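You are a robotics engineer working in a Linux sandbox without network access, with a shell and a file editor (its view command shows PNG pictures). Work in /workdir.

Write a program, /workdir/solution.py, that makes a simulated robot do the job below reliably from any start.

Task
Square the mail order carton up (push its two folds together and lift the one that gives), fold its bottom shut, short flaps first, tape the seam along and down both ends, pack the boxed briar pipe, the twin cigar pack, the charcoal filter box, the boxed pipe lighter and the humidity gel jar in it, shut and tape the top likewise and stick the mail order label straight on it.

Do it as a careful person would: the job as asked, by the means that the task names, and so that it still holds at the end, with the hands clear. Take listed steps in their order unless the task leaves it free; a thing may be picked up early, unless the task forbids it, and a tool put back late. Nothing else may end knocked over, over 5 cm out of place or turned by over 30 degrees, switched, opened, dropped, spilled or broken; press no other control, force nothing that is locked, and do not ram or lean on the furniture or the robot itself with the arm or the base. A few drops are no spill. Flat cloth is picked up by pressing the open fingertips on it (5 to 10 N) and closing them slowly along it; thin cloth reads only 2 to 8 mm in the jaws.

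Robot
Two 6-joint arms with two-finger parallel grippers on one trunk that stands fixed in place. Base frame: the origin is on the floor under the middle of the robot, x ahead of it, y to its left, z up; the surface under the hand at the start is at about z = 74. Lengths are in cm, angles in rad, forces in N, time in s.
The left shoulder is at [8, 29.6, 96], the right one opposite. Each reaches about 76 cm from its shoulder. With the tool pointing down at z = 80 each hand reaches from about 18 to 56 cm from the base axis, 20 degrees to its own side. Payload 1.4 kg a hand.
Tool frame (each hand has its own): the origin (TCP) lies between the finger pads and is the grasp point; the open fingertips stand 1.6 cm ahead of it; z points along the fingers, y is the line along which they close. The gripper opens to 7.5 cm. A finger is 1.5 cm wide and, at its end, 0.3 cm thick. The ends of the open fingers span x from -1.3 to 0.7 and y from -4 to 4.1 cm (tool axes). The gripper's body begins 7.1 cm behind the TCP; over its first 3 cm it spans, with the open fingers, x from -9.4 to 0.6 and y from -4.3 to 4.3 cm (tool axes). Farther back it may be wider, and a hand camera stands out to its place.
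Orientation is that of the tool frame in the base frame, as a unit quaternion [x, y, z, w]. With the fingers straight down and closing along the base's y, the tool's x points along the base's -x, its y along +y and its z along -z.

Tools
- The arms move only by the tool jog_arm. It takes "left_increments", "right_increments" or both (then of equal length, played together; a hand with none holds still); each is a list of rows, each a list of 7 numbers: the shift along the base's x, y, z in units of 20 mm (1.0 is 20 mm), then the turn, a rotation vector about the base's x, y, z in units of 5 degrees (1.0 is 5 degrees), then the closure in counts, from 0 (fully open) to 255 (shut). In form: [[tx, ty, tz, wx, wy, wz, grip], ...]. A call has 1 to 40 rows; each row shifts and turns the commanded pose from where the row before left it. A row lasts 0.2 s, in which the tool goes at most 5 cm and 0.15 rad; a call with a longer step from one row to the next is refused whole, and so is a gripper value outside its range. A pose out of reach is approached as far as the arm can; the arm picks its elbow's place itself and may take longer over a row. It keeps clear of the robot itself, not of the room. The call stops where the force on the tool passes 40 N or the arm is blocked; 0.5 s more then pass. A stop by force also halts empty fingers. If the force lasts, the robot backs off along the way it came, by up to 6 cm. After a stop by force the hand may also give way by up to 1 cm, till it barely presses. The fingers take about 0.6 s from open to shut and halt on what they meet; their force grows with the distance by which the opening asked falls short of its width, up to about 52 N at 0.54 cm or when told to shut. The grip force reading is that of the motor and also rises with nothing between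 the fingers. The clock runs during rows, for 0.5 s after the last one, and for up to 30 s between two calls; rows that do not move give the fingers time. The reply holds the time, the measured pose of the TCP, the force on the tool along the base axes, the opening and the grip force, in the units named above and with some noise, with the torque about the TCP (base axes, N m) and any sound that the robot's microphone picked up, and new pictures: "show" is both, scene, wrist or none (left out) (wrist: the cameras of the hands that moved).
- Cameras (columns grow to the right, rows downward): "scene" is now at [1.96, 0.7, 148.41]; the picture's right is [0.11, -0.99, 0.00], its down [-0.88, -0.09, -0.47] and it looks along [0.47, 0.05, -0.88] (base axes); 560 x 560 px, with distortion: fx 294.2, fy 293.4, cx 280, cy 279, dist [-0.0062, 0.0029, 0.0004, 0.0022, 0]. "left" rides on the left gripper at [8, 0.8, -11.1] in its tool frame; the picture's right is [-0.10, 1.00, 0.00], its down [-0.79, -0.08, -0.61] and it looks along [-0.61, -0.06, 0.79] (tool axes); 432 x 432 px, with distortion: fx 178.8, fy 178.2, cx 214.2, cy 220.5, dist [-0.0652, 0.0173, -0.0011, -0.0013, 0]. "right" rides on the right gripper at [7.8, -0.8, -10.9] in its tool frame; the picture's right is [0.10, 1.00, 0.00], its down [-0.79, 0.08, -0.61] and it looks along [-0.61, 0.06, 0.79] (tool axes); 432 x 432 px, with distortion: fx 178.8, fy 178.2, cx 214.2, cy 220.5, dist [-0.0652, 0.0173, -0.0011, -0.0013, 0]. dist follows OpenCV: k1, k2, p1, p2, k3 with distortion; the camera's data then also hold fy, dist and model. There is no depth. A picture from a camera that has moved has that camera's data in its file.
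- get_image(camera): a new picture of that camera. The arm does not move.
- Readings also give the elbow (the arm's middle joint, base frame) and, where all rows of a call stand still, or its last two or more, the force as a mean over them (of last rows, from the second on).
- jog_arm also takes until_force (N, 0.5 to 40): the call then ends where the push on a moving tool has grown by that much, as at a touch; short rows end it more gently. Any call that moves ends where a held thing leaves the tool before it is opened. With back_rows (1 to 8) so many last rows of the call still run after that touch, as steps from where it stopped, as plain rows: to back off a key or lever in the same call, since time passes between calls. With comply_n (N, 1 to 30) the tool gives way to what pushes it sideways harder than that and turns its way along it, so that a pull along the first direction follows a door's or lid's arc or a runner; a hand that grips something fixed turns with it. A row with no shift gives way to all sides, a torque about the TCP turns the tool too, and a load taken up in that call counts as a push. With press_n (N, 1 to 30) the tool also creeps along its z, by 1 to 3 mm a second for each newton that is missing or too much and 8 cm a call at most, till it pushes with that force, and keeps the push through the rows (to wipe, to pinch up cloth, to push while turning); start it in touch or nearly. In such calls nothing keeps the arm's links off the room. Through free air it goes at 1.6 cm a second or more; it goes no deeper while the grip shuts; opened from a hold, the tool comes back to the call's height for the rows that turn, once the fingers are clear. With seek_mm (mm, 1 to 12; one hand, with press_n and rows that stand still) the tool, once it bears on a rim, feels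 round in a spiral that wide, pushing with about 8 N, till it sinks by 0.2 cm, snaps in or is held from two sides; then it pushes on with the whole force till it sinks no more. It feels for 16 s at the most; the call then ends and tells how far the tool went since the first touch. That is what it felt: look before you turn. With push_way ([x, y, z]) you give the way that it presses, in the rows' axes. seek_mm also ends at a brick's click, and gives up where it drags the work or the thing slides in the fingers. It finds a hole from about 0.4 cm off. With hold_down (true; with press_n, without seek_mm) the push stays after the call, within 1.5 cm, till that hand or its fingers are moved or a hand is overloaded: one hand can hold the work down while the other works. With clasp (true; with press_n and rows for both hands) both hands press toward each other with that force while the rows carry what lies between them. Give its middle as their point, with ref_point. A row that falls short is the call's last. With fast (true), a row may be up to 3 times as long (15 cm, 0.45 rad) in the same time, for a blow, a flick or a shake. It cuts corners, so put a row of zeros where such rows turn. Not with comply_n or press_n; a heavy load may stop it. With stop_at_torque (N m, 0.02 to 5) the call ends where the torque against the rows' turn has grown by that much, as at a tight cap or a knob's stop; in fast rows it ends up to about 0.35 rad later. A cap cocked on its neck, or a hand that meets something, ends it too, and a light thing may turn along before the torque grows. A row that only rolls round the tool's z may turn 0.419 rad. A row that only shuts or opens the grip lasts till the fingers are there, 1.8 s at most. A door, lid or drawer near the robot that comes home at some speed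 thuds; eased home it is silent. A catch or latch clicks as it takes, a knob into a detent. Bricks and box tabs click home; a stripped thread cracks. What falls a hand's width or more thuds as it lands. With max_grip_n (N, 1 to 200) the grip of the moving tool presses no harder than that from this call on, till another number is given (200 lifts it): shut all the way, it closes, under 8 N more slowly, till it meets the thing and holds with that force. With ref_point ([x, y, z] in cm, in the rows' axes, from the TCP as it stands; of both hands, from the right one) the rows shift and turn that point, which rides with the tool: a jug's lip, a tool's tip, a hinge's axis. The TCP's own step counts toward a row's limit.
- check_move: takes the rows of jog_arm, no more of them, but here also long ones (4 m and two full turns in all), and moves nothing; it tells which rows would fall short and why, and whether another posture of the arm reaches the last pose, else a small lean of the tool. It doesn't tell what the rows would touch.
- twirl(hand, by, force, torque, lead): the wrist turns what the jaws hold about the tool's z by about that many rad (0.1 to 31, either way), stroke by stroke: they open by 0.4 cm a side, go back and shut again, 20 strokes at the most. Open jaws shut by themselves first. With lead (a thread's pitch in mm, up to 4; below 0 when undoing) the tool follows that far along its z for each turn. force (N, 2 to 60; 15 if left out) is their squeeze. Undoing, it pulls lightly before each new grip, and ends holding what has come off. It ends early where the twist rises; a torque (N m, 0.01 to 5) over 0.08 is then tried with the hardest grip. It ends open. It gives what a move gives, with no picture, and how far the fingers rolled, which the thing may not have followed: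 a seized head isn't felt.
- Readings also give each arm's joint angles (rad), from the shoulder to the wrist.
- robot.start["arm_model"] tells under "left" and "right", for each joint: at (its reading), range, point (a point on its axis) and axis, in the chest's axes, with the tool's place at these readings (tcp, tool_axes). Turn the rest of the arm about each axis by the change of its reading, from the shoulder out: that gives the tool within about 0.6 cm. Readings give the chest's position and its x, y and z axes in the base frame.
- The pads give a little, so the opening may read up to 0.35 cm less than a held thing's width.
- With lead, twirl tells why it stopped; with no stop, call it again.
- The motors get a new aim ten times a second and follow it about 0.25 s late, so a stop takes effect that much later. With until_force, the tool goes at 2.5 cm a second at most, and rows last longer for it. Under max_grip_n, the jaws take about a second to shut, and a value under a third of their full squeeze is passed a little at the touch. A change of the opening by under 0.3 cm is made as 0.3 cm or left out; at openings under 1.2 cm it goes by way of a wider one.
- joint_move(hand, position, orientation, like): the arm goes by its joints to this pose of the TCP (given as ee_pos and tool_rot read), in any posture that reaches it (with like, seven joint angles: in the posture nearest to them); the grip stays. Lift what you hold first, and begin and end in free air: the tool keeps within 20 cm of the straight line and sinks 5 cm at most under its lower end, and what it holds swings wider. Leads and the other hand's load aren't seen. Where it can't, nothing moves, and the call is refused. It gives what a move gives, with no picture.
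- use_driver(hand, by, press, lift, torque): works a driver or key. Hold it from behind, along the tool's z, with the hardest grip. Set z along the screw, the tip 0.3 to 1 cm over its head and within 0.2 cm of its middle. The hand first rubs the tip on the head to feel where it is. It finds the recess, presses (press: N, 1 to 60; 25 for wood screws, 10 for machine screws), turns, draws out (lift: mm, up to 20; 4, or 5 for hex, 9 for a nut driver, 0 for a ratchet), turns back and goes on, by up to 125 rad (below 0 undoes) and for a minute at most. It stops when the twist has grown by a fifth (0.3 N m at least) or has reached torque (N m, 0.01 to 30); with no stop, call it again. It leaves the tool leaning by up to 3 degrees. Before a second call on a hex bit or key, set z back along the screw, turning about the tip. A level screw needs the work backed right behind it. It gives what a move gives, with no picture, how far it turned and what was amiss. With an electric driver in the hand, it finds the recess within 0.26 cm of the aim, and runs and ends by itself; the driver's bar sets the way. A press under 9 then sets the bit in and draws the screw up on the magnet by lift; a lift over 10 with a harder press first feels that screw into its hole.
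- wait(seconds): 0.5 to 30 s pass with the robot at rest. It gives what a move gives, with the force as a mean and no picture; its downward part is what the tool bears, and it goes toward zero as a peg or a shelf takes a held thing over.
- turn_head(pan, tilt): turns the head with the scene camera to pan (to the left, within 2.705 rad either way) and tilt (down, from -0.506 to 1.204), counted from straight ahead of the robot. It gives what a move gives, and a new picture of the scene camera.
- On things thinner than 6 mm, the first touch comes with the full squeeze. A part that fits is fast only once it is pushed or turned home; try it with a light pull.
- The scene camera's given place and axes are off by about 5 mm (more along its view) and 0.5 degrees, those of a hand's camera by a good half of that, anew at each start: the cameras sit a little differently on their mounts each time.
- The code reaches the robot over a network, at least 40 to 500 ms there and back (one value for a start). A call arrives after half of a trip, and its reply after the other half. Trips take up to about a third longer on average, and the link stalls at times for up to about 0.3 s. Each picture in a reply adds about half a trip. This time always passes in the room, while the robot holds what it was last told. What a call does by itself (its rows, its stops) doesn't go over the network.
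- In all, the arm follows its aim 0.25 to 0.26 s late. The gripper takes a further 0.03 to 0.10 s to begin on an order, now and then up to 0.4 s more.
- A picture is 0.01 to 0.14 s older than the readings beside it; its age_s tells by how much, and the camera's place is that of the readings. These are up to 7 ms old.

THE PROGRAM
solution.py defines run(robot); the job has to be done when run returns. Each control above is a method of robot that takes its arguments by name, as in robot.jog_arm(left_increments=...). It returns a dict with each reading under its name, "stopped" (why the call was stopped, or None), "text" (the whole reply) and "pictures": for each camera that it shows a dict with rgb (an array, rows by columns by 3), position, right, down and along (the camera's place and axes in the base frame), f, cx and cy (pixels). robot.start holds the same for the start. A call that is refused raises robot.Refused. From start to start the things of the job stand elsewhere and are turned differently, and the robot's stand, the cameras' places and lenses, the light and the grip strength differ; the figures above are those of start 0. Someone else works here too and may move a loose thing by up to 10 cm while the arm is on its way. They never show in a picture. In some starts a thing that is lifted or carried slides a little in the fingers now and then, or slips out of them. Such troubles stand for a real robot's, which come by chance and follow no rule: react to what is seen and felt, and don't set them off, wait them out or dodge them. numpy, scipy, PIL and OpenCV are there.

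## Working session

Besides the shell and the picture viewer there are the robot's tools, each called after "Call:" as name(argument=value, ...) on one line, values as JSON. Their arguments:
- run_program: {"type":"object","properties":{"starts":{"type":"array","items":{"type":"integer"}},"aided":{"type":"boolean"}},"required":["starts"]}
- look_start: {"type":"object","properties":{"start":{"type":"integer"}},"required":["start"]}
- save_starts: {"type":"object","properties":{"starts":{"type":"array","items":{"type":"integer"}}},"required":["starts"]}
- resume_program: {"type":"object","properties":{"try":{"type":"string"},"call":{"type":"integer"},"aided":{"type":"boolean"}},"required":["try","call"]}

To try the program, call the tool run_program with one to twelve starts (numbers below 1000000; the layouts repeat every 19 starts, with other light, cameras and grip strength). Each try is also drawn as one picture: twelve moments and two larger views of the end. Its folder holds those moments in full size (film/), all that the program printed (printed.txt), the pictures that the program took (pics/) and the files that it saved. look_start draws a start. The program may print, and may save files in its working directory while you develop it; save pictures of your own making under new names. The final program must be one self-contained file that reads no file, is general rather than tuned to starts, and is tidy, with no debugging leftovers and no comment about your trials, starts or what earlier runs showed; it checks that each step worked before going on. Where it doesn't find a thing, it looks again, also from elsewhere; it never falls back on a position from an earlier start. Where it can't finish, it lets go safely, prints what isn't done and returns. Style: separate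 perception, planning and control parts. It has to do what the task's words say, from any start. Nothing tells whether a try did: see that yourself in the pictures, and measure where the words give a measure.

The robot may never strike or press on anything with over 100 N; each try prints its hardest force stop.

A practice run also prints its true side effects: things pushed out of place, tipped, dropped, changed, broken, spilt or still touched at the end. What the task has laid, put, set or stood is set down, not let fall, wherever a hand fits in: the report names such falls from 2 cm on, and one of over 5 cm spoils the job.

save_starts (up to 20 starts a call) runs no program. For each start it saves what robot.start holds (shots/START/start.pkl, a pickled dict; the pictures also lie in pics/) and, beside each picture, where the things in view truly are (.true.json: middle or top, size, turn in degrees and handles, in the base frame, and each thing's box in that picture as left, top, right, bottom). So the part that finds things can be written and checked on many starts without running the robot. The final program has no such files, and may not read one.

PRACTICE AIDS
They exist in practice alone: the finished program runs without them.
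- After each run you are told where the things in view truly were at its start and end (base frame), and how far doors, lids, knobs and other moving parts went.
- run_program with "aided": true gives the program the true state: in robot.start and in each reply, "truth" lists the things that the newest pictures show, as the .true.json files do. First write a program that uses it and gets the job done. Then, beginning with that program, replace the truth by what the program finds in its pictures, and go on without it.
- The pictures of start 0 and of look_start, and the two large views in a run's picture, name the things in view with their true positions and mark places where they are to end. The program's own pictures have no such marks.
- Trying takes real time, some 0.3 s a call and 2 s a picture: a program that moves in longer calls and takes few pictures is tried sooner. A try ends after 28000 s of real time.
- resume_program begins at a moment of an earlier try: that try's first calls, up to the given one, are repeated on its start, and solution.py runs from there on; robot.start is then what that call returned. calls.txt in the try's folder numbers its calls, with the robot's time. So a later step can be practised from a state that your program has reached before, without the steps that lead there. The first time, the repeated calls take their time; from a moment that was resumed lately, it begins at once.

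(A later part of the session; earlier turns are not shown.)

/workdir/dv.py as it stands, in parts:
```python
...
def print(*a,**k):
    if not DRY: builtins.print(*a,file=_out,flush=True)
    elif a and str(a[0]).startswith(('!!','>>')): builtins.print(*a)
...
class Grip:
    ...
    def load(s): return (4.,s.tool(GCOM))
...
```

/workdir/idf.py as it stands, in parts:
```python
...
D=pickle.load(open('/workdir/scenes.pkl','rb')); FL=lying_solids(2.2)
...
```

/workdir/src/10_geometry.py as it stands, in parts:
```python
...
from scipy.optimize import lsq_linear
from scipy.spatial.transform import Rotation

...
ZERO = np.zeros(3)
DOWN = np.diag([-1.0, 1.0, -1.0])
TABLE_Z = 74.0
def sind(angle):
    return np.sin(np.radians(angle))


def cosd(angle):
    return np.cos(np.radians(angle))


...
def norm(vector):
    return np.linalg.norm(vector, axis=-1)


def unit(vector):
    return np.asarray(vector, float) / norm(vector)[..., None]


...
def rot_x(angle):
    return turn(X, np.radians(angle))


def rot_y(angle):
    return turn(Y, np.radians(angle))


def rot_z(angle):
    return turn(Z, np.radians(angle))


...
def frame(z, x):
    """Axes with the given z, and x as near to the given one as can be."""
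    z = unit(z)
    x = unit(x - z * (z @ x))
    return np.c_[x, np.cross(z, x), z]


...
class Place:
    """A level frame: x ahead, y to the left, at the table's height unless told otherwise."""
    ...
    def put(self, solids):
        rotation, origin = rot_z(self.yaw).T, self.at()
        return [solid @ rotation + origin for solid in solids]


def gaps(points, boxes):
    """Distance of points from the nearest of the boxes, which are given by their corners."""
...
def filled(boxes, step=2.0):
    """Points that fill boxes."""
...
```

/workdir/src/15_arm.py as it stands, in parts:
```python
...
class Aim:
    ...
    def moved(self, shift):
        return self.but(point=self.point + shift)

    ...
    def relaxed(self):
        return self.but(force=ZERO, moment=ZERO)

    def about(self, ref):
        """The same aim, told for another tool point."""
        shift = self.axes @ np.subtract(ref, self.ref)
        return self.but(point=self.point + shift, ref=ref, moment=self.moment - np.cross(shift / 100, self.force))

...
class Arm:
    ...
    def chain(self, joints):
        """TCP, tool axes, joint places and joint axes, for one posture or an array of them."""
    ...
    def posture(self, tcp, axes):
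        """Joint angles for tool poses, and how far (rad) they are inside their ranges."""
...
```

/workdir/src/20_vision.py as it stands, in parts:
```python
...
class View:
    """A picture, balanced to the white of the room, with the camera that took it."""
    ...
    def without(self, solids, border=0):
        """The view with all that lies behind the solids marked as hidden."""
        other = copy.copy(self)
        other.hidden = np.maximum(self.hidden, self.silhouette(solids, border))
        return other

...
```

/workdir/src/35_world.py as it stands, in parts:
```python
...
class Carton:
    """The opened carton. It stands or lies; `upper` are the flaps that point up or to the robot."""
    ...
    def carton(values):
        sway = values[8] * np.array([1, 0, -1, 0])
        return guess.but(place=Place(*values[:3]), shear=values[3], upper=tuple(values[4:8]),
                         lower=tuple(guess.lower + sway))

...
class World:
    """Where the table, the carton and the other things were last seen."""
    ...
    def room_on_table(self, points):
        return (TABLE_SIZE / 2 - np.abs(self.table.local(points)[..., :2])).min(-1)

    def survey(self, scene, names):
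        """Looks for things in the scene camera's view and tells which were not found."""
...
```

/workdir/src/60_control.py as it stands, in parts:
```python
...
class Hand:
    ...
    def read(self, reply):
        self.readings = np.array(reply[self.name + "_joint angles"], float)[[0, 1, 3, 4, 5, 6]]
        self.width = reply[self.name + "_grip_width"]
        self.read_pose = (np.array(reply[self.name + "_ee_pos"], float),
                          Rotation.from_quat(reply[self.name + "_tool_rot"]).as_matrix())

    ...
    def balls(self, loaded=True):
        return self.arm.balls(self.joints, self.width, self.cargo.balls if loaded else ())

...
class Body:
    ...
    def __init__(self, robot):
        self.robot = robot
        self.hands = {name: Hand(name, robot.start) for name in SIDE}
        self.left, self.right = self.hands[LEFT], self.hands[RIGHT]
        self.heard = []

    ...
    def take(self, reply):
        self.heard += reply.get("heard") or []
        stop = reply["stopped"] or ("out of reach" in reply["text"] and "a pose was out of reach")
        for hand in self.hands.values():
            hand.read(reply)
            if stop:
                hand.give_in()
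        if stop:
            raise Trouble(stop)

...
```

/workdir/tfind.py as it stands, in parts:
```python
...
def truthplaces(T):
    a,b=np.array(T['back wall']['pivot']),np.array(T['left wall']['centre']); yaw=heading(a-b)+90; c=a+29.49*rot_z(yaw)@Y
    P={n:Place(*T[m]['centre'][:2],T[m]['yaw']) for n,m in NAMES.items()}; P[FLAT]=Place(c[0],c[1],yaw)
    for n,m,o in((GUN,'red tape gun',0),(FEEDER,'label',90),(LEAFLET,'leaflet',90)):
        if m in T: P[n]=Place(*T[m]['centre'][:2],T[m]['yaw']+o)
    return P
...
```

```bash
cd /workdir && sed -i 's/self.heard += reply.get("heard") or \[\]/self.heard += reply.get("heard") or ""/; s/self.heard = \[\]/self.heard = ""/' src/60_control.py && cat > src/40_planning.py <<'E'
# ======================================================================================
# Planning: routes, styles and places
# ======================================================================================

DOABLE = 2.0


def shortfall(value, wanted):
    """0 where there is as much as wanted, 1 where there is none, and growing fast below that."""
    return np.maximum(1 - value / wanted, 0) ** 2


def ball_gaps(centres, other):
    return cdist(centres.reshape(-1, 3), other[0]).__sub__(other[1]).min(-1).reshape(centres.shape[:-1])


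def plan_route(arm, start, goal, opening, cargo, obstacles, other):
    """Postures that lead from start to goal clear of everything, or None."""
    def room(joints):
        centres, radii = arm.balls(joints, opening, cargo)
        return (np.min([gaps(centres, obstacles), centres[..., 2] - TABLE_Z, ball_gaps(centres, other) - 1], 0) - radii).min(-1)

    ends = np.array([start, goal])
    end_room = room(ends)

    def free(joints):
        away = np.abs(joints[:, None] - ends).max(-1)
        return room(joints) > np.minimum((end_room + 3 * away).min(-1) - 0.4, 1.8)

    def passable(first, second):
        return free(np.linspace(first, second, int(np.abs(second - first).max() / 0.04) + 2)).all()

    if passable(start, goal):
        return [goal]
    chance = np.random.default_rng(0)
    seeds = start + np.clip(chance.uniform(-0.4, 1.4, (260, 1)), 0, 1) * (goal - start)
    seeds += chance.normal(0, (0.3, 0.3, 0.3, 0.5, 0.4, 0.5), (260, 6)) * chance.uniform(0.1, 1.3, (260, 1))
    seeds[:, 1] -= chance.uniform(0, 0.4, 260)
    tcps, axes, _, _ = arm.chain(ends)
    escapes = [arm.reach(Aim(tcp + up * Z - back * tool[:, 2], tool, ref=ZERO))
               for tcp, tool in zip(tcps, axes) for up, back in ((4, 0), (9, 0), (0, 5), (6, 6), (14, 4))]
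    nodes = np.clip(np.vstack([escapes, seeds]), arm.low + 0.03, arm.high - 0.03)
    nodes = np.vstack([ends, nodes[free(nodes)][:90]])
    lengths = cdist(nodes, nodes, "minkowski", p=2, w=(6, 6, 4, 1, 1, 0.7)) ** 1.15
    for _ in range(300):
        distances, before = dijkstra(lengths, indices=1, return_predecessors=True)
        if np.isinf(distances[0]):
            break
        path = [0]
        while path[-1] != 1:
            path.append(before[path[-1]])
        blocked = [(i, j) for i, j in zip(path, path[1:]) if not passable(nodes[i], nodes[j])]
        if not blocked:
            return list(nodes[path[1:]])
        for i, j in blocked:
            lengths[i, j] = lengths[j, i] = 0
    return None


class Gesture:
    """What one hand does to a thing, told in the thing's frame, in each of several styles.

    build(**style) gives the gesture's parts as {name: [aims]}. Of the values that a
    choice may take, the earlier ones are preferred.
    """

    def __init__(self, hand, build, cargo=(), **choices):
        self.hand, self.cargo = hand, cargo
        self.styles = [dict(zip(choices, values)) for values in itertools.product(*choices.values())]
        self.costs = np.array([0.03 * sum(ranks) for ranks in itertools.product(*(range(len(c)) for c in choices.values()))])
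        self.ways = [build(**style) for style in self.styles]
        self.rated = list(self.ways[0])

    def only(self, *parts, costs=None):
        """The gesture as rated by some of its parts, or with other costs for its styles."""
        other = copy.copy(self)
        other.rated, other.costs = parts or self.rated, self.costs if costs is None else costs
        return other

    def table(self, name, styles):
        return np.array([[getattr(aim, name) for part in self.rated for aim in self.ways[k][part]] for k in styles])

    def postures(self, arm, places, styles):
        """Joint angles and the cost of reaching them, by place and style."""
        turns = rot_z(np.array([place.yaw for place in places]))[:, None, None]
        origins = np.array([(place.x, place.y, place.z) for place in places])[:, None, None]
        tcps = (turns @ self.table("tcp", styles)[..., None])[..., 0] + origins
        joints, margins = arm.posture(tcps, turns @ self.table("axes", styles))
        slack = 0.43 * (joints[..., 2] - 0.24) ** 2
        return joints, shortfall(np.minimum(margins, slack).min(-1) + 0.05, 0.22)

    def rate(self, arm, place, obstacles=(), handled=(), other=None):
        """The cost of each style. The fingers may touch the table and what is handled."""
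        styles = np.flatnonzero(np.isfinite(self.costs))
        joints, reach = (values[0] for values in self.postures(arm, [place], styles))
        best = np.argsort(reach + self.costs[styles])[:120]
        styles, joints, costs = styles[best], joints[best], np.full(len(self.ways), np.inf)
        centres, radii = arm.balls(joints, self.table("opening", styles[:1]).max(), self.cargo)
        points, = place.put([self.table("point", styles)])
        near = np.minimum(gaps(centres, handled), centres[..., 2] - TABLE_Z) - radii
        near[norm(centres - points[:, :, None]) < 3.5 + self.table("opening", styles[:1]).max() / 4] = 9
        costs[styles] = (self.costs[styles] + reach[best] + shortfall(near.min((1, 2)) + 0.6, 1.6)
                         + shortfall((gaps(centres, obstacles) - radii).min((1, 2)), 2.0))
        if other is not None:
            costs[styles] += shortfall((ball_gaps(centres, other) - radii).min((1, 2)) + 0.5, 3.0)
        return costs

    def way(self, style, place):
        return {part: [aim.put(place) for aim in aims] for part, aims in self.ways[style].items()}


def spots_around(xs, ys, yaws):
    return [Place(*spot) for spot in itertools.product(xs, ys, yaws)]


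def choose_place(spots, costs, demands, arms, obstacles):
    """The spot, and its cost, at which the demanded gestures are done best.

    Each demand is a gesture and the height of its frame over the table.
    """
    def raised(spot, height):
        return replace(spot, z=TABLE_Z + height)

    likely = np.argsort(costs)[:700]
    rough = costs[likely]
    for gesture, height in demands:
        styles = np.argsort(gesture.costs)[:24]
        reach = gesture.postures(arms[gesture.hand], [raised(spots[k], height) for k in likely], styles)[1]
        rough = rough + (reach + gesture.costs[styles]).min(1)
    best = np.inf, likely[0]
    for rank in np.argsort(rough)[:60]:
        k = likely[rank]
        if rough[rank] < best[0] - 0.03:
            rates = [gesture.rate(arms[gesture.hand], raised(spots[k], height), obstacles).min() for gesture, height in demands]
            best = min(best, (costs[k] + sum(rates), k))
    return spots[best[1]], best[0]


def footing(world, spots, boxes, obstacles, room=2.5, support=None):
    """The cost of standing something on each spot: it needs the table under it and room round it."""
    def everywhere(points):
        return points @ rot_z(np.array([spot.yaw for spot in spots])).swapaxes(1, 2) + [[(s.x, s.y, s.z)] for s in spots]

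    points = filled(boxes, 4.0)
    feet = np.vstack(boxes) if support is None else support
    return (3 * shortfall(world.room_on_table(everywhere(feet)).min(1) + 1, 3.0)
            + 3 * shortfall(gaps(everywhere(points), obstacles).min(1), room))


E
sed -i 's/cdist(centres.reshape(-1, 3), other\[0\]).__sub__(other\[1\])/(cdist(centres.reshape(-1, 3), other[0]) - other[1])/' src/40_planning.py
sed -i 's/^from scipy.spatial.transform import Rotation/from scipy.sparse.csgraph import dijkstra\nfrom scipy.spatial.distance import cdist\nfrom scipy.spatial.transform import Rotation/' src/10_geometry.py
cat > src/45_gestures.py <<'E'
# ======================================================================================
# Planning: gestures
# ======================================================================================

FLAP_EDGE = np.array([0.0, 0.0, -1.0])
PINCH_STYLES = {"dip": (20, 28, 35, 43, 52), "skew": (-30, -40, -20, -50, -5)}
ROLLER = np.array([14.15, -5.1, 2.9])
GUN_CENTRE, GUN_WEIGHT = np.array([2.7, 0.2, 2.9]), 4.0
SLOTS = {CIGARS: (3.3, 0.0, 0.7), PIPE: (-3.1, 0.0, 0.7), JAR: (3.2, -3.6, 3.3),
         FILTERS: (3.3, 2.9, 3.3), LIGHTER: (-3.1, 1.0, 4.5)}


def on_flap(inward, half, bend, radius):
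    """A point on a flap whose hinge lies `half` from the rim's middle, and the way to push it."""
    return (radius * (sind(bend) * inward + cosd(bend) * Z) - half * inward), cosd(bend) * inward - sind(bend) * Z


@functools.lru_cache(maxsize=None)
def push_fold(hand, shear=0):
    """Shut fingers at a fold of the lying carton. The right fold is the one that gives and rises."""
    side = SIDE[hand]

    def build(lean, flip, tilt):
        axes = rot_x(-side * tilt) @ rot_y(-lean) @ DOWN @ rot_z(flip)
        low = 0.25 + 0.6 * abs(sind(lean))
        stop = np.array([0, LENGTH / 2 + 0.2, low])

        def aim(angle, push=0.0, lift=0.0):
            fold = rot_x(-angle) @ (0, -np.interp(angle, (0, 20), (WIDTH + 0.2, WIDTH - 1.2)), -0.3) + (0, -LENGTH / 2, low + 0.3)
            way = rot_x(-lift) @ (fold - stop)
            if hand == LEFT:
                return Aim(stop, axes, force=push * unit(way) * Y - 3 * Z)
            return Aim(stop + way, axes, force=Z * (1 if angle or lift else -1) - push * unit(way))

        arc = [(20, 16), (30, 8), (40, 6), (60, 5), (80, 4), (96, 3.5), (112, 3.5)]
        start, end = aim(shear).relaxed(), aim(62).relaxed()
        return {"enter": [start.moved(side * 1.5 * Y + 5 * Z), start.moved(side * 0.8 * Y + 1.2 * Z)],
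                "land": [aim(shear).moved(side * 0.5 * Y), aim(shear, 4)],
                "lift": [aim(0, 11), aim(0, 11, lift=8)],
                "open": [aim(angle, push) for angle, push in arc if angle > shear],
                "leave": [aim(90, 1), aim(75).relaxed(), end, end.moved(side * 2 * Y + 0.7 * Z),
                          end.moved((0, 4, 4) if hand == LEFT else (0, -8, 0.7))]}

    return Gesture(hand, build, lean=(0, 15, -15, 30, -30, 42), flip=(0, 180), tilt=(45, 38) if hand == LEFT else (35, 25))


def pinch_axes(dip, skew):
    return rot_y(dip) @ frame(X, -Y) @ rot_y(skew)


def swung_edge(length, height, angle):
    return rot_y(angle) @ (-length, 0, height)


def lift_flap(length, height):
    """Pinches the upper flap of the lying carton, in the frame of the edge that it then pivots on."""
    def build(dip, skew):
        def aim(angle, opening):
            return Aim(swung_edge(length, height, angle), pinch_axes(dip, skew), opening, ref=FLAP_EDGE)

        mouth = aim(0, WIDE).moved(0.02 * dip * Z)
        loose = max(1.3, 0.3 + 2.6 * np.tan(np.radians(dip - 6)))
        return {"enter": [mouth.moved(rot_y(dip) @ (-6, 0, 0)), mouth], "hook": [aim(4, loose)],
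                "raise": [aim(dip - 14, loose), aim(dip - 8, SHUT), aim(dip, SHUT)]}

    return Gesture(RIGHT, build, **PINCH_STYLES)


@functools.lru_cache(maxsize=None)
def hold_far_flap():
    def build(dip, skew):
        return {"hold": [Aim(np.array([WIDTH / 2 + 0.2, 0, FLAP]), pinch_axes(89, skew), ref=FLAP_EDGE)]}

    return Gesture(RIGHT, build, **PINCH_STYLES)


@functools.lru_cache(maxsize=None)
def fold_short_flap(hand, deepest, lead=0):
    """Both open fingertips fold a short flap far in, since it springs half of the way back."""
    inward = -SIDE[hand] * Y

    def build(lean):
        def aim(bend, push=0.0, radius=6.8):
            tilt = np.interp(bend, (80, 135), (40, 18))
            point, way = on_flap(inward, LENGTH / 2 + 0.2, bend, radius)
            axes = rot_y(-lean) @ frame(sind(tilt) * inward - cosd(tilt) * Z, -inward)
            return Aim(point - 0.4 * Z - 0.5 * way, axes, WIDE, push * way, TIP - 0.5 * X)

        return {"enter": [aim(-20, 0, 12).moved(-lead * inward), aim(-20, 0, 7.2).moved(-lead * inward)],
                "touch": [aim(0, 3)],
                "fold": [aim(bend, 4.5) for bend in np.linspace(0, deepest, 7)[1:]],
                "leave": [aim(deepest - 25, 1), aim(70), aim(30, 0, 11)]}

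    return Gesture(hand, build, lean=(8, 16, 24))


@functools.lru_cache(maxsize=None)
def pinch_near_flap():
    """Holds the near long flap by its left end; the fold's moment comes with a push that keeps the carton down."""
    def build(skew):
        def aim(bend, opening=SHUT, out=0.0, down=0.0):
            point = on_flap(X, WIDTH / 2 + 0.15, bend, 6.3)[0] + (LENGTH / 2 - 1.3 + out) * Y
            axes = rot_y(bend) @ frame(-Z, Y) @ rot_y(skew)
            return Aim(point, axes, opening, -down * Z, ZERO, -down * point[0] / 100 * Y)

        return {"enter": [aim(0, 5.7, 6), aim(0, 5.7)], "half": [aim(bend, down=5) for bend in (20, 40, 55)],
                "fold": [aim(72, down=5)], "rest": [aim(56, down=2), aim(41)], "leave": [aim(41, 3.1, 6)]}

    return Gesture(LEFT, build, skew=(-70, -76, -62))


@functools.lru_cache(maxsize=None)
def bridge_short_flaps():
    """The fingertips hold the left short flap down and the hand's camera the right one."""
    def build(slew):
        def aim(height, push=0.0):
            axes = rot_z(slew) @ frame(sind(56) * Y - cosd(56) * Z, -Z)
            tip = Aim(np.array([5.3 + 0.09 * slew, 7.4, height]), axes, ref=TIP + 0.6 * X)
            return tip.about(np.array([5.2, 0, -4.5])).but(force=-push * Z)

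        return {"enter": [aim(12), aim(6)], "press": [aim(2, 6), aim(0, 9)], "leave": [aim(4), aim(12)]}

    return Gesture(RIGHT, build, slew=(-10, -4))


@functools.lru_cache(maxsize=None)
def draw_far_flap():
    """The outer face of the shut fingers draws the far long flap toward the robot."""
    def build(skew, along):
        def aim(bend, push, tilt, depth, gap=0.0):
            way = -cosd(tilt + 15) * X - sind(tilt + 15) * Z
            point = on_flap(-X, WIDTH / 2 + 0.15, bend, FLAP)[0] + along * Y - gap * way
            return Aim(point, pinch_axes(90 - tilt, skew), SHUT, push * way, TIP + (-0.3, 0.3 + 0.27 * depth, -depth))

        start = aim(-5, 0, 35, 3, gap=2)
        return {"enter": [start.moved(4 * Z), start],
                "fold": [aim(10, 8, 35, 3), aim(30, 10, 35, 3), aim(50, 10, 30, 2.5), aim(70, 9, 30, 1.5), aim(90, 9, 30, 1.5)],
                "leave": [aim(60, 2, 30, 1.5), aim(40, 0, 30, 1.5, gap=2.5)]}

    return Gesture(RIGHT, build, skew=(0, -15, -30), along=(-5, -7.5))


@functools.lru_cache(maxsize=None)
def press_long_flaps():
    """The fingers' slanted backs hold both long flaps shut, and later the carton against the tape gun."""
    def build(lean, slew):
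        def axes(tilt):
            return rot_z(slew) @ rot_x(-lean) @ frame(-sind(tilt) * X - cosd(tilt) * Z, Z)

        def across(ahead, height, push=0.0):
            return Aim(np.array([ahead, 6.5, height]), axes(31), SHUT, -push * Z, np.array([-1.9, 0, 0.5]))

        def behind(left, height, push=0.0):
            return Aim(np.array([6.3, left, height]), axes(34), SHUT, -push * Z)

        return {"enter": [across(-5, 11.5), across(-5, 8)],
                "press": [across(-4.6, 5, 6), across(-4, 3, 13), across(-3.3, 1, 19), across(-3, 0.5, 22)],
                "back": [across(-3, 0.7), across(-2, 3.5), behind(3, 3.5), behind(2, 0.7), behind(2, 0.6, 20)],
                "leave": [behind(2, 0.8), behind(5, 6)]}

    return Gesture(LEFT, build, lean=(20, 12, 28), slew=(0, -10, 10))


def gun_grip(dip=10, flip=180):
    """The fingers round the handle of the gun that lies on its side, in the gun's frame."""
    return Aim(np.array([-6.0, -1.65, 2.3]), rot_y(-dip) @ DOWN @ rot_z(flip), ref=ZERO)


@functools.lru_cache(maxsize=None)
def take_gun(for_taping):
    def build(dip):
        grip = gun_grip(dip, 180 * for_taping).but(opening=6.5)
        return {"enter": [grip.moved(7 * Z), grip]}

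    return Gesture(RIGHT, build, dip=(10,) if for_taping else (30, 20, 40, 8, -8))


def run_tape(grip):
    """The gun's roller goes up the right wall, along the seam and down the left wall, where a tilt cuts."""
    def aim(left, height, pitch, inward=0.0, down=0.0):
        gun = rot_x(pitch) @ np.c_[-Y, Z, -X]
        return Aim(np.array([0, left, height]), gun @ grip.axes, SHUT, inward * Y - down * Z, (ROLLER - grip.tcp) @ grip.axes)

    def build():
        wall, top, low = LENGTH / 2 + BOARD + 1.15, 1.4, -6.3
        return {"enter": [aim(-wall - 3.5, -1, 90), aim(-wall - 2.5, low, 90)],
                "first wall": [aim(-wall, low, 90), aim(-wall, low, 90, 7), aim(-wall, -3, 90, 7, -1), aim(-wall, -1, 90, 6, -1)],
                "first edge": [aim(-wall, -0.6, 90, 1, -1), aim(-wall - 0.2, top + 1.2, 90), aim(-11.7, top + 1.2, 90)],
                "first half": [aim(-11.5, top, 90, 0, 8), aim(-3, top, 80, 1, 9)],
                "second half": [aim(2, top, 70, 1, 9), aim(8, top, 50, 1, 9), aim(11.7, top, 40, 0.7, 9)],
                "second edge": [aim(11.9, top, 38, 0, 1), aim(wall + 0.8, top, 38), aim(wall + 0.8, -2.2, 38)],
                "second wall": [aim(wall, -2.6, 38, -6, 1), aim(wall, low, 38, -7, 1)],
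                "cut": [aim(wall, low, 50, -6), aim(wall, low, 62, -5)],
                "leave": [aim(wall, low, 52), aim(wall + 3, low + 1.5, 48), aim(wall + 3, 3, 48)]}

    points = (filled(SHAPES[GUN].bounds, 6.0) - grip.tcp) @ grip.axes
    return Gesture(RIGHT, build, np.c_[points, np.zeros(len(points))])


@functools.lru_cache(maxsize=None)
def tongs(hand):
    """A fingertip on each end wall lifts the carton off its middle, so that it swings onto its side."""
    side = SIDE[hand]

    def build(lean, flip):
        def aim(ahead, height, push=0.0, gap=0.0):
            point = np.array([ahead, side * (LENGTH / 2 + BOARD + 0.25 + gap), height])
            return Aim(point, rot_x(-side * 30) @ rot_y(-lean) @ DOWN @ rot_z(flip), SHUT, push * (0.06 * Z - side * Y))

        return {"enter": [aim(-5.5, 21, gap=3), aim(-5.5, 14, gap=2)],
                "lift": [aim(-5.5, 14), aim(-5.5, 14, 10), aim(-5.5, 21.5, 10)],
                "lower": [aim(-6.5, 21.5, 10), aim(-6.5, 18, 10), aim(-3, 17, 10), aim(0.4, 14.6, 10)],
                "leave": [aim(0.4, 14.4), aim(0.4, 14.6, gap=2), aim(0.4, 20, gap=4)]}

    return Gesture(hand, build, lean=(0, 15, -15, 30, 42), flip=(0, 180))


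@functools.lru_cache(maxsize=None)
def grasp(hand, name, level=True):
    """Takes a good across its width. Unless `level`, the jaws may lean, which reaches farther."""
    length, width, height = SHAPES[name].size

    def build(tilt, shift, roll, yaw):
        low = max(0.5 + 0.9 * abs(sind(tilt)) + 3.5 * abs(sind(roll)), height - 2.8)
        aim = Aim(np.array([0, 0, low]), rot_z(yaw) @ rot_x(roll) @ rot_y(tilt) @ DOWN, width + 2.0).about(0.6 * Z)
        aim = aim.but(point=np.array([shift, 0, aim.point[2]]))
        return {"enter": [aim.moved(5.5 * Z), aim], "set": [aim.but(opening=width + 0.9).moved(up * Z) for up in (9, 4, 0)]}

    gesture = Gesture(hand, build, tilt=(0, 10, -10, 20, -20, 30, -30, 42, -42),
                      shift=(0, 2, -2, 4, -4) if length > 10 else (0,),
                      roll=(0,) if level or name == JAR else (0, 10, -10, 18, -18),
                      yaw=range(0, 360, 30 if name == JAR else 180))
    return gesture.only(costs=np.array([abs(s["tilt"]) / 200 + abs(s["shift"]) / 25 + abs(s["roll"]) / 40 for s in gesture.styles]))


def rake(hand, depth, height):
    """Shut fingers reach over a good that lies too far off, and draw it nearer."""
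    def build(tilt, flip):
        axes = rot_y(-tilt) @ DOWN @ rot_z(flip)
        start = Aim(np.array([depth + 1.2 + 1.3 * np.tan(np.radians(tilt + 15)), 0, height - 1.1]), axes)
        return {"enter": [start.moved(4 * Z - 3 * X), start.moved(2 * Z), start], "draw": [start.moved(-8 * X)],
                "leave": [start.moved(5 * Z - 7 * X)]}

    return Gesture(hand, build, tilt=(25, 35, 45, 52), flip=(90, -90))


def label_axes(dip, skew):
    return rot_y(dip) @ rot_z(skew) @ frame(X, -Y)


@functools.lru_cache(maxsize=None)
def carry_label():
    """Pinches the label's free end and peels it upward; told in the frame of the label's middle."""
    def build(skew):
        def aim(ahead, height, dip, opening=SHUT):
            return Aim(np.array([ahead - 3.6, 0, height]), label_axes(dip, skew), opening)

        return {"enter": [aim(-4, 2.5, 30, 3.7), aim(0, 0.2, 30, 3.7)],
                "peel": [aim(ahead, height, 35) for ahead, height in ((0.7, 2.3), (1.8, 4.3), (3, 6.3), (4, 8.3), (5, 11.3))],
                "lay": [aim(0, 8, 25), aim(0.4, 4, 33), aim(0, 1.6, 33)],
                "leave": [aim(0, 2.0, 33, 1.6), aim(-4.5, 2.5, 33, 1.6), aim(-6, 6, 33, 1.6)]}

    return Gesture(RIGHT, build, skew=(25, 12, 0, 38, -15))


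@functools.lru_cache(maxsize=None)
def rub_label():
    """Pins the label's far end, and then rubs it down toward the end that was held."""
    def build(tilt, yaw, flip):
        def aim(ahead, height, push=0.0):
            return Aim(np.array([ahead, 0, height]), rot_z(yaw) @ rot_y(-tilt) @ DOWN @ rot_z(flip), SHUT, -push * Z)

        return {"pin": [aim(4, 6), aim(4, 0.6), aim(4, 0.4, 8), aim(1.5, 0.4, 8)],
                "rub": [aim(-5.2, 0.4, 8), aim(-5.2, 0.6), aim(-5.2, 5)]}

    gesture = Gesture(LEFT, build, tilt=(30, 42), yaw=range(0, 360, 30), flip=(90, -90, 0))
    return gesture.only(costs=np.array([0.2 * (s["flip"] == 0) + 0.1 * (1 - cosd(s["yaw"])) for s in gesture.styles]))


E
cat > tplan.py <<'E'
from tfind import *
import os
def world(k):
    if not os.path.exists('worlds.pkl'):
        o={}
        for j,d in D.items():
            V=View(d['pic']).without([PLATE],3); w=World(); w.survey(V,SHAPES); P=truthplaces(d['T']); P.pop(LEAFLET,0); w.places.update(P); o[j]=(tuple(w.table),{n:tuple(p) for n,p in w.places.items()}); print(j,set(SHAPES)-set(w.places))
        pickle.dump(o,open('worlds.pkl','wb'))
    t,P=pickle.load(open('worlds.pkl','rb'))[k]; w=World(); w.table=Place(*t); w.places={n:Place(*p) for n,p in P.items()}; return w
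arms={h:Arm(h) for h in SIDE}
def chart(G,H,yaws,xs=range(48,30,-3),ys=range(8,-26,-3)):
    for x in xs:
        print(x,' | '.join(''.join((lambda c:'#' if c>3 else '+' if c>=.95 else str(int(c*10)))(sum((g.postures(arms[g.hand],[Place(x,y,yaw,74+H)],range(len(g.ways)))[1][0]).min() for g in G)) for y in ys) for yaw in yaws))
if __name__=='__main__':
    world(0)
    for H in(18.7,10.3):
        print('fold',H,(0,10,20,30,40)); chart([hold_far_flap(),fold_short_flap(LEFT,140),fold_short_flap(RIGHT,140),pinch_near_flap(),bridge_short_flaps(),draw_far_flap()],H,(0,10,20,30,40))
        print('tape',H,(30,40,50,60,70)); chart([pinch_near_flap().only('rest','leave'),press_long_flaps(),run_tape(gun_grip())],H,(30,40,50,60,70))
    print('tongs'); chart([tongs(h) for h in SIDE],0,(10,30,40,50,60))
E
python tplan.py
```

```text
0 set()
1 set()
2 set()
3 set()
4 set()
5 set()
6 set()
7 set()
8 set()
9 set()
10 set()
11 set()
12 set()
13 set()
14 set()
15 set()
16 set()
17 set()
18 set()
fold 18.7 (0, 10, 20, 30, 40)
48 ############ | ############ | ############ | ############ | ############
45 #######+#### | ############ | ############ | ############ | ############
42 ####+++++### | ############ | ############ | ############ | ############
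39 ####++++++## | ##++84++#### | ############ | ############ | ############
36 ###+++9++### | ##+664++#### | ###5++###### | ############ | ############
33 ###++78++### | #++754++#### | #8738+###### | ############ | ############
tape 18.7 (30, 40, 50, 60, 70)
48 ############ | #+844+###### | 0000000002## | +4221235#### | ############
45 ############ | 710000018### | 00000000003# | 1000000026## | ###+++######
42 ##+854+##### | 20000000007# | 000000000038 | 2210000026+# | 84100037+###
39 ##3000003### | 100000000002 | 111100000018 | 86410000158+ | +8400027++##
36 ##100000003# | 100000000000 | 565310000002 | ++8410000358 | ++720027++##
33 ##1000000002 | 323321000001 | +++740000014 | +++83000025+ | +++41147+++#
fold 10.3 (0, 10, 20, 30, 40)
48 #####+++++## | ############ | ############ | ############ | ############
45 ####++++8++# | #####+9++### | ############ | ############ | ############
42 ####+++88++# | #++5844++### | #####+###### | ############ | ############
39 ###+++77++## | #++6847++### | ##++9++##### | ############ | ############
36 ###++587++## | +536+6++#### | 56+9+++##### | ##+++####### | ############
33 ##+65777+### | +437++++#### | 79+++++##### | ++++######## | ############
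tape 10.3 (30, 40, 50, 60, 70)
48 ############ | 00000014#### | 1110000004+# | +8520006+### | ##+437+#####
45 #5113+###### | 0000000002## | 7875200017+# | +++72017+### | +++319+#####
42 #1000001+### | 02332000004+ | ++++73002++# | ##++6129+### | #++639+#####
39 #000000001+# | 28+++510015+ | +##++8204++# | ###++43++### | ##++49+#####
36 #01453100006 | 8+++++61016+ | ####++515+++ | ###++649++## | ##++68+#####
33 #36+++730003 | ++###++4016+ | #####+824+++ | ####+749+++# | ###+8+++####
tongs
48 000000000000 | 00000000003# | 211113+####+ | ############ | ############
45 000000000000 | 000000000001 | 000000002+++ | ########+++# | ######+#####
42 000000000000 | 000000000000 | 00000000006+ | 1000012++++# | ######+++###
39 000000000000 | 000000000000 | 000000000027 | 000000004+8+ | ##++++++++##
36 000000000000 | 000000000000 | 000000000013 | 00000000165+ | 0000003+5++#
33 000000000000 | 000000000000 | 000000000011 | 00000000034+ | 000000043++#
```

```bash
cd /workdir && cat > t2.py <<'E'
from tplan import *
def why(g,H,yaws,xs=(45,42,39,36),ys=range(8,-26,-3)):
    for x in xs:
        o=[]
        for yaw in yaws:
            s=''
            for y in ys:
                q,c=g.postures(arms[g.hand],[Place(x,y,yaw,74+H)],range(len(g.ways))); k=c[0].argmin(); q=q[0,k]; c=c[0,k]
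                m=np.r_[(q-JOINT_LOW).min(0),(JOINT_HIGH-q).min(0)]; m[2]=(.43*(q[:,2]-.24)**2).min()
                s+=' .' if c<.1 else 'abcdefABCDEF'[m.argmin()]+('#' if c>3 else '+' if c>=.95 else str(int(c*10)))
            o.append(s)
        print(x,' | '.join(o))
if __name__=='__main__':
  for n,g in dict(hold=hold_far_flap(),forkL=fold_short_flap(LEFT,140),forkR=fold_short_flap(RIGHT,140),pinch=pinch_near_flap(),bridge=bridge_short_flaps(),ramp=draw_far_flap()).items():
    print(n); why(g,18.7,(0,10,20,30))
E
cp t2.py twhy.py; python t2.py
```

```text
hold
45 c#c#c#c#c#c+D+D+D+D#D#D# | c#c#c#D#D#D#D#D#D#D#D#D# | c#D#D#D#D#D#D#D#D#D#D#D# | D#D#D#D#D#D#D#D#D#D#D#D#
42 c#c+c3c1 . . . .D1D6D+D+ | c#c#c#D#D#D+D#D#D#D#D#D# | c#D#D#D#D#D#D#D#D#D#D#D# | D#D#D#D#D#D#D#D#D#D#D#D+
39 c2 . . . . . . . . .D4D+ | c#c#c4c1 . .D1D4D+D+D+D+ | c#D#D#D#D#D#D#D#D#D+D+D+ | D#D#D#D#D#D#D#D#D+D+D+D+
36  . . . . . . . . . .D1D3 | c4 . . . . . . .D2D5D6D5 | c#c#D+D3D3D5D+D+D+D8D6D5 | D#D#D#D#D#D#D#D+D+D8D6D5
forkL
45  . . . . . . . . . . .c+ |  . . . . . . . . . . .c# |  . . . . . . . . . .c2c# |  . . . . . . . . . .c#c#
42  . . . . . . . . . . . . |  . . . . . . . . . . .c2 |  . . . . . . . . . . .c# |  . . . . . . . . . .c4c#
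39  . . . . . . . . . . . . |  . . . . . . . . . . . . |  . . . . . . . . . . .c3 |  . . . . . . . . . .c1c#
36  . . . . . . . . . . . . |  . . . . . . . . . . . . |  . . . . . . . . . . . . |  . . . . . . . . . . .c+
forkR
45  . . . . . . . .f6f+f#f# |  . . . . . .f6f+f#f#D#D# |  . . .D3D+D+D#D#D#D#D#D# | D#D#D#D#D#D#D#D#D#D#D#f#
42  . . . . . . .f1f+D+D#D# |  . . . . .f1f7f+f#f#f#f# |  . . .f1f7f+f#f#f#D#D#D# | D+D+D+D#D#D#D#D#D#D#D#f#
39  . . . . . . .f3D+f+f#f# |  . . . . .f1f+D+D#D#D#D# |  . . .f1f7f+f#f#f#f#f#D# |  .D3D8f+f#f#f#f#D#D#D#f#
36  . . . . . . .D5f+f#f#f# |  . . . . .f2D+f+f#f#f#f# |  . . . .f7D+D#f#f#f#D#f# |  . .f6f+f#f#f#f#f#f#D#D#
pinch
45 D#D#D#D#D#e+e+e+e5e2 . . | D#D#e+e+e+e5e1 . . . . . | e+D+e7e2 . . . . . . . . | e6e1 . . . . . . . . . .
42 D#D#D#D#e+D+e+e8e4e1 . . | D#D#e+e+e8e4e1 . . . . . | e+e6e7e2 . . . . . . . . | e7e2 . . . . . . . . . .
39 D#D#D#D#e+e+e+e6e2 . . . | D#D+e+D+e8e3 . . . . . . | e9e6e7e1 . . . . . . . . | e8e2 . . . . . . . . . .
36 D#D#D#D+D+e+e8e4e1 . . . | D#D+e+e6e6e1 . . . . . . | D+e6e6e1 . . . . . . . . | e9C5 . . . . . . . . . .
bridge
45 c#c+c2 . . . . . . . . . | c#c#c#c4c1 . . . .D2D+D+ | c#c#c#c#c#D+D+D+D#D#D#D# | c#c#D#D#D#D#D#D#D#D#D#D#
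42 c4 . . . . . . . . . . . | c#c4 . . . . . . . .D2D+ | c#c#c+c2 . . .D1D7D+D#D# | c#c#D#D#D#D#D#D#D#D#D#D#
39  . . . . . . . . . . . . | c2 . . . . . . . . . .D6 | c#c2 . . . . . .D1D8D+D# | c#c#c+c2D1D3D7D+D#D#D#D#
36  . . . . . . . . . . . . |  . . . . . . . . . . .D3 | c1 . . . . . . . .D3D+D# | c#c2 . . . . .D5D+D#D#D#
ramp
45 c7c1 . . . . . . . . . . | c#c#c4c1 . . . . . . . . | c#c#c#c#c+c2 . . . . . . | c#c#c#c#c#c+c1 . . .f1f4
42  . . . . . . . . . . . . | c4 . . . . . . . . . . . | c#c#c3c1 . . . . . . . . | c#c#c#c+c2 . . . . . .f4
39  . . . . . . . . . . . . |  . . . . . . . . . . . . | c3 . . . . . . . . . . . | c#c#c2 . . . . . . . .f4
36  . . . . . . . . . . . . |  . . . . . . . . . . . . |  . . . . . . . . . . . . | c4 . . . . . . . . . .f4
```

```bash
cd /workdir && python - <<'E'
s=open('src/45_gestures.py').read()
s=s.replace('''FLAP_EDGE = np.array([0.0, 0.0, -1.0])
PINCH_STYLES = {"dip": (20, 28, 35, 43, 52), "skew": (-30, -40, -20, -50, -5)}''','''PINCH_DEPTH, PINCH_ASIDE = 1.3, -3.0
PINCH_STYLES = {"dip": (20, 28, 35, 43, 52), "skew": (-35, -45, -25, -55, -63), "upright": (89, 85, 81)}''')
old=s[s.index('def swung_edge'):s.index('@functools.lru_cache(maxsize=None)\ndef pinch_near_flap')]
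new='''def lift_flap(length, height):
    """Pinches the upper flap of the lying carton, in the frame of the edge that it then pivots on."""
    def build(dip, skew, upright):
        def aim(angle, opening=SHUT, lift=0.0):
            point = rot_y(angle) @ (PINCH_DEPTH - length, PINCH_ASIDE, height) + lift * Z
            return Aim(point, pinch_axes(np.clip(angle, dip, upright), skew), opening, ref=ZERO)

        mouth = aim(0, WIDE, 0.02 * dip)
        loose = max(1.3, 0.3 + 2.6 * np.tan(np.radians(dip - 6)))
        return {"enter": [mouth.moved(rot_y(dip) @ (-6, 0, 0)), mouth], "hook": [aim(4, loose)],
                "raise": [aim(dip - 14, loose), aim(dip - 8), aim(dip)],
                "swing": [aim(angle, lift=0.8) for angle in np.linspace(dip, 90, 7)], "set": [aim(90)]}

    return Gesture(RIGHT, build, **PINCH_STYLES).only("enter", "raise")


@functools.lru_cache(maxsize=None)
def hold_far_flap():
    """Where lift_flap ends, in the frame of the standing carton's rim."""
    def build(dip, skew, upright):
        point = np.array([WIDTH / 2 + 0.2, PINCH_ASIDE, FLAP - PINCH_DEPTH])
        return {"hold": [Aim(point, pinch_axes(upright, skew), ref=ZERO)]}

    return Gesture(RIGHT, build, **PINCH_STYLES)


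@functools.lru_cache(maxsize=None)
def fold_short_flap(hand, deepest, squaring=False):
    """Folds a short flap far in, as it springs half of the way back. Two fingertips also square the walls."""
    inward = -SIDE[hand] * Y

    def build(lean, twist):
        def aim(bend, push=0.0, radius=6.8):
            tilt = np.interp(bend, (80, 135), (40, 18))
            point, way = on_flap(inward, LENGTH / 2 + 0.2, bend, radius)
            axes = rot_z(twist) @ rot_y(-lean) @ frame(sind(tilt) * inward - cosd(tilt) * Z, -inward)
            return Aim(point - 0.4 * Z - 0.5 * way, axes, WIDE * squaring, push * way, TIP - 0.5 * X)

        return {"enter": [aim(-20, 0, 12), aim(-20, 0, 7.2)],
                "fold": [aim(bend, 4.5) for bend in np.linspace(0, deepest, 7)],
                "leave": [aim(deepest - 25, 1), aim(70), aim(30, 0, 11)]}

    return Gesture(hand, build, lean=(8, 16, 24), twist=(0,) if squaring else (0, -15, -30, 15))


'''
s=s.replace(old,new)
s=s.replace("    def build(lean, flip):\n        def aim(ahead, height, push=0.0, gap=0.0):","    def build(lean, flip, twist):\n        def aim(ahead, height, push=0.0, gap=0.0):")
s=s.replace("            return Aim(point, rot_x(-side * 30) @ rot_y(-lean) @ DOWN @ rot_z(flip), SHUT, push * (0.06 * Z - side * Y))","            axes = rot_x(-side * 27) @ rot_y(-lean) @ DOWN @ rot_z(flip + twist)\n            return Aim(point, axes, SHUT, push * (0.06 * Z - side * Y))")
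s=s.replace("lean=(0, 15, -15, 30, 42), flip=(0, 180))","lean=(0, 15, -15, 30, 42), flip=(0, 180), twist=(0, 18, -18))")
open('src/45_gestures.py','w').write(s)
E
cat > t2.py <<'E'
from twhy import *
for n,g in dict(hold=hold_far_flap(),forkR=fold_short_flap(RIGHT,140)).items(): print(n); why(g,18.7,(0,10,20,30))
print('tongs'); why(tongs(RIGHT),0,(30,40,50,60))
print('tape'); why(run_tape(gun_grip()),10.3,(30,40,50,60))
print('pinch'); why(pinch_near_flap(),10.3,(0,10,20,30))
for n in GOODS:
  print(n)
  for x in (45,42,39,36):
    o=[]
    for yaw in (10,20,30):
        s=''
        for y in range(8,-16,-3):
            c=Carton(Place(x,y,yaw),lower=(90,)*4); a,l,u=SLOTS[n]; g=grasp(LEFT,n).only('set')
            r=g.rate(arms[LEFT],c.place.sub(a,l,90,u),[],c.solids); s+=f'{min(r.min(),9):4.1f}'
        o.append(s)
    print(x,' | '.join(o),g.styles[r.argmin()])
E
python t2.py
```

```text
hold
45  . . . . . . . . .D2D5D8 | c#c+c4c3c3D6D+D#D#D#D#D# | c#c#D#D#D#D#D#D#D#D#D#D# | D#D#D#D#D#D#D#D#D#D#D#D#
42  . . . . . . . . . . .D1 |  . . . . . . .D1D2D3D5D8 | c#c#D#D#D#D#D#D+D+D+D+D+ | D#D#D#D#D#D#D#D#D#D#D#D#
39  . . . . . . . . . . . . |  . . . . . . . . . . .D2 | c4c2c1 .D1D2D2D2D2D4D6D9 | D#D#D#D#D#D+D+D+D+D+D+D+
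36  . . . . . . . . . . . . |  . . . . . . . . . . . . |  . . . . . . . . . .D1D3 | D#D#D+D+D5D3D2D3D3D5D7D+
forkR
45  . . . . . . . . . . . . |  . . . . . . . . . . . . |  . . . . . . . . . . .D2 |  . . . . . . . . .D7D+D#
42  . . . . . . . . . . . . |  . . . . . . . . . . . . |  . . . . . . . . . . .f3 |  . . . . . . . . .f3D+D#
39  . . . . . . . . . . . . |  . . . . . . . . . . . . |  . . . . . . . . . .f1f7 |  . . . . . . . . .f5f+f+
36  . . . . . . . . . . . . |  . . . . . . . . . . .f1 |  . . . . . . . . . .f4f+ |  . . . . . . . .f1f8f+f#
tongs
45  . . . . . . . . . . . . |  . . . . . . . . . . .D1 | c+c7c4c3c3c5F+F5 .D5D+F# | F#F#F#F+F+c7F+D+D#D#D#D#
42  . . . . . . . . . . . . |  . . . . . . . . . . . . |  . . . . . . . . .D1D6D+ | F#F#F#F+F+F4 .D6D+D#D#D#
39  . . . . . . . . . . . . |  . . . . . . . . . . . . |  . . . . . . . . . .D3D+ | c4c2c1 . .c1 .D1D5D+D+D#
36  . . . . . . . . . . . . |  . . . . . . . . . . . . |  . . . . . . . . . .D2D9 |  . . . . . . . .D2D8D+D#
tape
45 c# . . . . . . . . . . . |  . . . . . . . . . .C1C6 |  . . . . . . . .C1C7C+C# |  . . . . . .C1C7C+C#C#C#
42 c# . . . . . . . . . . . |  . . . . . . . . . .C3C+ |  . . . . . . . .C2C+C+C# |  . . . . . .C2C9C+C#C#C#
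39 c# . . . . . . . . . .C2 |  . . . . . . . . .C1C5C+ |  . . . . . . . .C4C+C+C# |  . . . . . .C2C+C+C#C#C#
36 c# . . . . . . . . . .C3 |  . . . . . . . . .C1C6C+ |  . . . . . . . .C5C+C+C+ |  . . . . . .C3C9C+C+C#C#
pinch
45 D#D#D#D#e+e+e+e+e5e2 . . | D#D+D+e+e8e5e1 . . . . . | e+e6e7C4e2 . . . . . . . | e+e9e5e1 . . . . . . . .
42 D#D#D#D#e+e+e+e8e4e1 . . | D#e+e+e5e8e4e1 . . . . . | D7e6e+e6C4C2 . . . . . . | e+e9C5C4C2 . . . . . . .
39 D#f#D#D+D+e+e7e6e2 . . . | D#e+e+e6e8C4C2 . . . . . | D2e6e+e+e5e2 . . . . . . | e+C+C+C8C5C1 . . . . . .
36 D#D#f#e+e+e5e8e4e1 . . . | f+D5D3e6e+e6C3C1 . . . . | C3e6e+e8C6C4C1 . . . . . | C+C+C+C+C8C4C1 . . . . .
pipe box
45  0.2 0.2 0.2 0.2 0.3 0.4 0.6 0.8 |  0.2 0.2 0.2 0.2 0.3 0.5 0.6 0.8 |  0.2 0.2 0.2 0.2 0.3 0.5 0.7 0.8 {'tilt': -42, 'shift': -4, 'roll': 0, 'yaw': 180}
42  0.2 0.2 0.2 0.2 0.2 0.3 0.5 0.6 |  0.2 0.2 0.2 0.2 0.2 0.3 0.5 0.7 |  0.2 0.2 0.2 0.2 0.2 0.3 0.5 0.8 {'tilt': -30, 'shift': -4, 'roll': 0, 'yaw': 180}
39  0.2 0.2 0.2 0.2 0.2 0.2 0.3 0.5 |  0.2 0.2 0.2 0.2 0.2 0.2 0.3 0.5 |  0.2 0.2 0.2 0.2 0.2 0.2 0.3 0.5 {'tilt': -30, 'shift': -4, 'roll': 0, 'yaw': 180}
36  0.2 0.2 0.2 0.2 0.2 0.2 0.2 0.3 |  0.2 0.2 0.2 0.2 0.2 0.2 0.2 0.4 |  0.2 0.2 0.2 0.2 0.2 0.2 0.3 0.4 {'tilt': -20, 'shift': -2, 'roll': 0, 'yaw': 180}
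cigar pack
45  1.2 1.0 0.9 0.7 0.7 0.8 0.8 1.0 |  0.7 0.6 0.5 0.5 0.5 0.8 0.8 0.9 |  0.4 0.3 0.3 0.3 0.5 0.6 0.8 0.8 {'tilt': -42, 'shift': -4, 'roll': 0, 'yaw': 180}
42  1.1 0.9 0.8 0.6 0.5 0.5 0.8 0.8 |  0.6 0.5 0.5 0.4 0.3 0.5 0.7 0.8 |  0.4 0.3 0.3 0.3 0.3 0.5 0.5 0.8 {'tilt': -42, 'shift': -4, 'roll': 0, 'yaw': 180}
39  1.0 0.8 0.7 0.5 0.5 0.5 0.5 0.8 |  0.5 0.5 0.4 0.3 0.3 0.3 0.5 0.7 |  0.3 0.3 0.3 0.2 0.2 0.3 0.5 0.6 {'tilt': -30, 'shift': -4, 'roll': 0, 'yaw': 180}
36  0.9 0.7 0.6 0.5 0.5 0.4 0.4 0.5 |  0.5 0.4 0.3 0.3 0.3 0.3 0.3 0.5 |  0.3 0.3 0.2 0.2 0.2 0.2 0.3 0.5 {'tilt': -30, 'shift': -4, 'roll': 0, 'yaw': 180}
filter box
45  0.9 1.1 1.3 1.3 1.3 1.4 1.4 1.8 |  0.9 1.1 1.3 1.3 1.3 1.3 1.4 1.4 |  0.9 1.0 1.3 1.3 1.3 1.3 1.4 1.4 {'tilt': -30, 'shift': 0, 'roll': 0, 'yaw': 180}
42  0.9 0.9 0.9 1.3 1.3 1.3 1.4 1.4 |  0.9 0.9 0.9 1.3 1.3 1.3 1.3 1.4 |  0.9 0.9 0.9 1.3 1.3 1.3 1.3 1.4 {'tilt': -30, 'shift': 0, 'roll': 0, 'yaw': 180}
39  0.9 0.9 0.9 0.9 1.3 1.3 1.3 1.4 |  0.9 0.9 0.9 0.9 1.3 1.3 1.3 1.3 |  0.9 0.9 0.9 0.9 1.1 1.3 1.3 1.3 {'tilt': -20, 'shift': 0, 'roll': 0, 'yaw': 180}
36  0.9 0.9 0.9 0.9 0.9 1.3 1.3 1.3 |  0.9 0.9 0.9 0.9 0.9 1.3 1.3 1.3 |  0.9 0.9 0.9 0.9 0.9 1.1 1.3 1.3 {'tilt': -20, 'shift': 0, 'roll': 0, 'yaw': 180}
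lighter box
45  0.0 0.0 0.1 1.0 1.0 1.0 1.0 1.0 |  0.0 0.0 0.3 1.0 1.0 1.0 1.0 1.0 |  0.0 0.1 0.8 1.0 1.0 1.0 1.0 1.0 {'tilt': -30, 'shift': 0, 'roll': 0, 'yaw': 180}
42  0.0 0.0 0.0 0.1 1.0 1.0 1.0 1.0 |  0.0 0.0 0.0 0.3 1.0 1.0 1.0 1.0 |  0.0 0.0 0.1 0.7 1.0 1.0 1.0 1.0 {'tilt': -30, 'shift': 0, 'roll': 0, 'yaw': 180}
39  0.0 0.0 0.0 0.0 0.2 1.0 1.0 1.0 |  0.0 0.0 0.0 0.0 0.4 1.0 1.0 1.0 |  0.0 0.0 0.0 0.1 0.9 1.0 1.0 1.0 {'tilt': -30, 'shift': 0, 'roll': 0, 'yaw': 180}
36  0.0 0.0 0.0 0.0 0.0 0.4 1.0 1.0 |  0.0 0.0 0.0 0.0 0.1 0.8 1.0 1.0 |  0.0 0.0 0.0 0.0 0.1 1.0 1.0 1.0 {'tilt': -30, 'shift': 0, 'roll': 0, 'yaw': 180}
gel jar
45  0.4 0.4 0.4 0.4 0.6 0.7 0.7 0.7 |  0.3 0.3 0.4 0.4 0.4 0.7 0.7 0.7 |  0.4 0.3 0.4 0.4 0.4 0.6 0.7 0.7 {'tilt': -42, 'shift': 0, 'roll': 0, 'yaw': 210}
42  0.3 0.3 0.4 0.4 0.4 0.5 0.7 0.7 |  0.3 0.3 0.3 0.4 0.4 0.4 0.7 0.7 |  0.3 0.3 0.3 0.3 0.4 0.4 0.6 0.7 {'tilt': -42, 'shift': 0, 'roll': 0, 'yaw': 210}
39  0.3 0.3 0.3 0.4 0.4 0.4 0.5 0.7 |  0.3 0.3 0.3 0.3 0.4 0.4 0.4 0.7 |  0.3 0.3 0.3 0.3 0.4 0.4 0.4 0.6 {'tilt': -30, 'shift': 0, 'roll': 0, 'yaw': 180}
36  0.3 0.3 0.3 0.3 0.4 0.4 0.4 0.5 |  0.3 0.3 0.3 0.3 0.3 0.4 0.4 0.4 |  0.3 0.3 0.3 0.3 0.3 0.3 0.4 0.4 {'tilt': -30, 'shift': 0, 'roll': 0, 'yaw': 180}
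```

```bash
cd /workdir && ls runs/056_start10 runs/056_start10/pics | head -24 | tr '\n' ' '; ls runs/056_start10/pics | wc -l; cat runs/056_start10/pics/$(ls runs/056_start10/pics | grep json | head -4 | tail -1) | head -c 600; echo; head -5 runs/056_start10/calls.txt | cut -c1-200; df -h . | tail -1; du -sh runs
```

```text
runs/056_start10: calls.txt film film.png log.pkl out.txt pics printed.txt solution.py  runs/056_start10/pics: 000_left.json 000_left.png 000_right.json 000_right.png 000_scene.json 000_scene.png 002_scene.json 002_scene.png 003_left.json 003_left.png 003_right.json 003_right.png 004_left.json 92
{"position": [2.48, -1.07, 148.98], "right": [-0.1489, -0.9888, 0.0], "down": [-0.8316, 0.1253, -0.541], "along": [0.535, -0.0806, -0.841], "f": 248.6, "cx": 280.0, "cy": 279.0, "fy": 248.0, "dist": [-0.0062, 0.0029, 0.0004, 0.0022, 0], "model": "radial", "age_s": 0.025}
1 3.0 s jog_arm
2 4.2 s turn_head
3 7.5 s jog_arm
4 9.7 s jog_arm
5 13.1 s jog_arm
/dev/vda        252G  2.7G   79G   4% /
1.2G	runs
```

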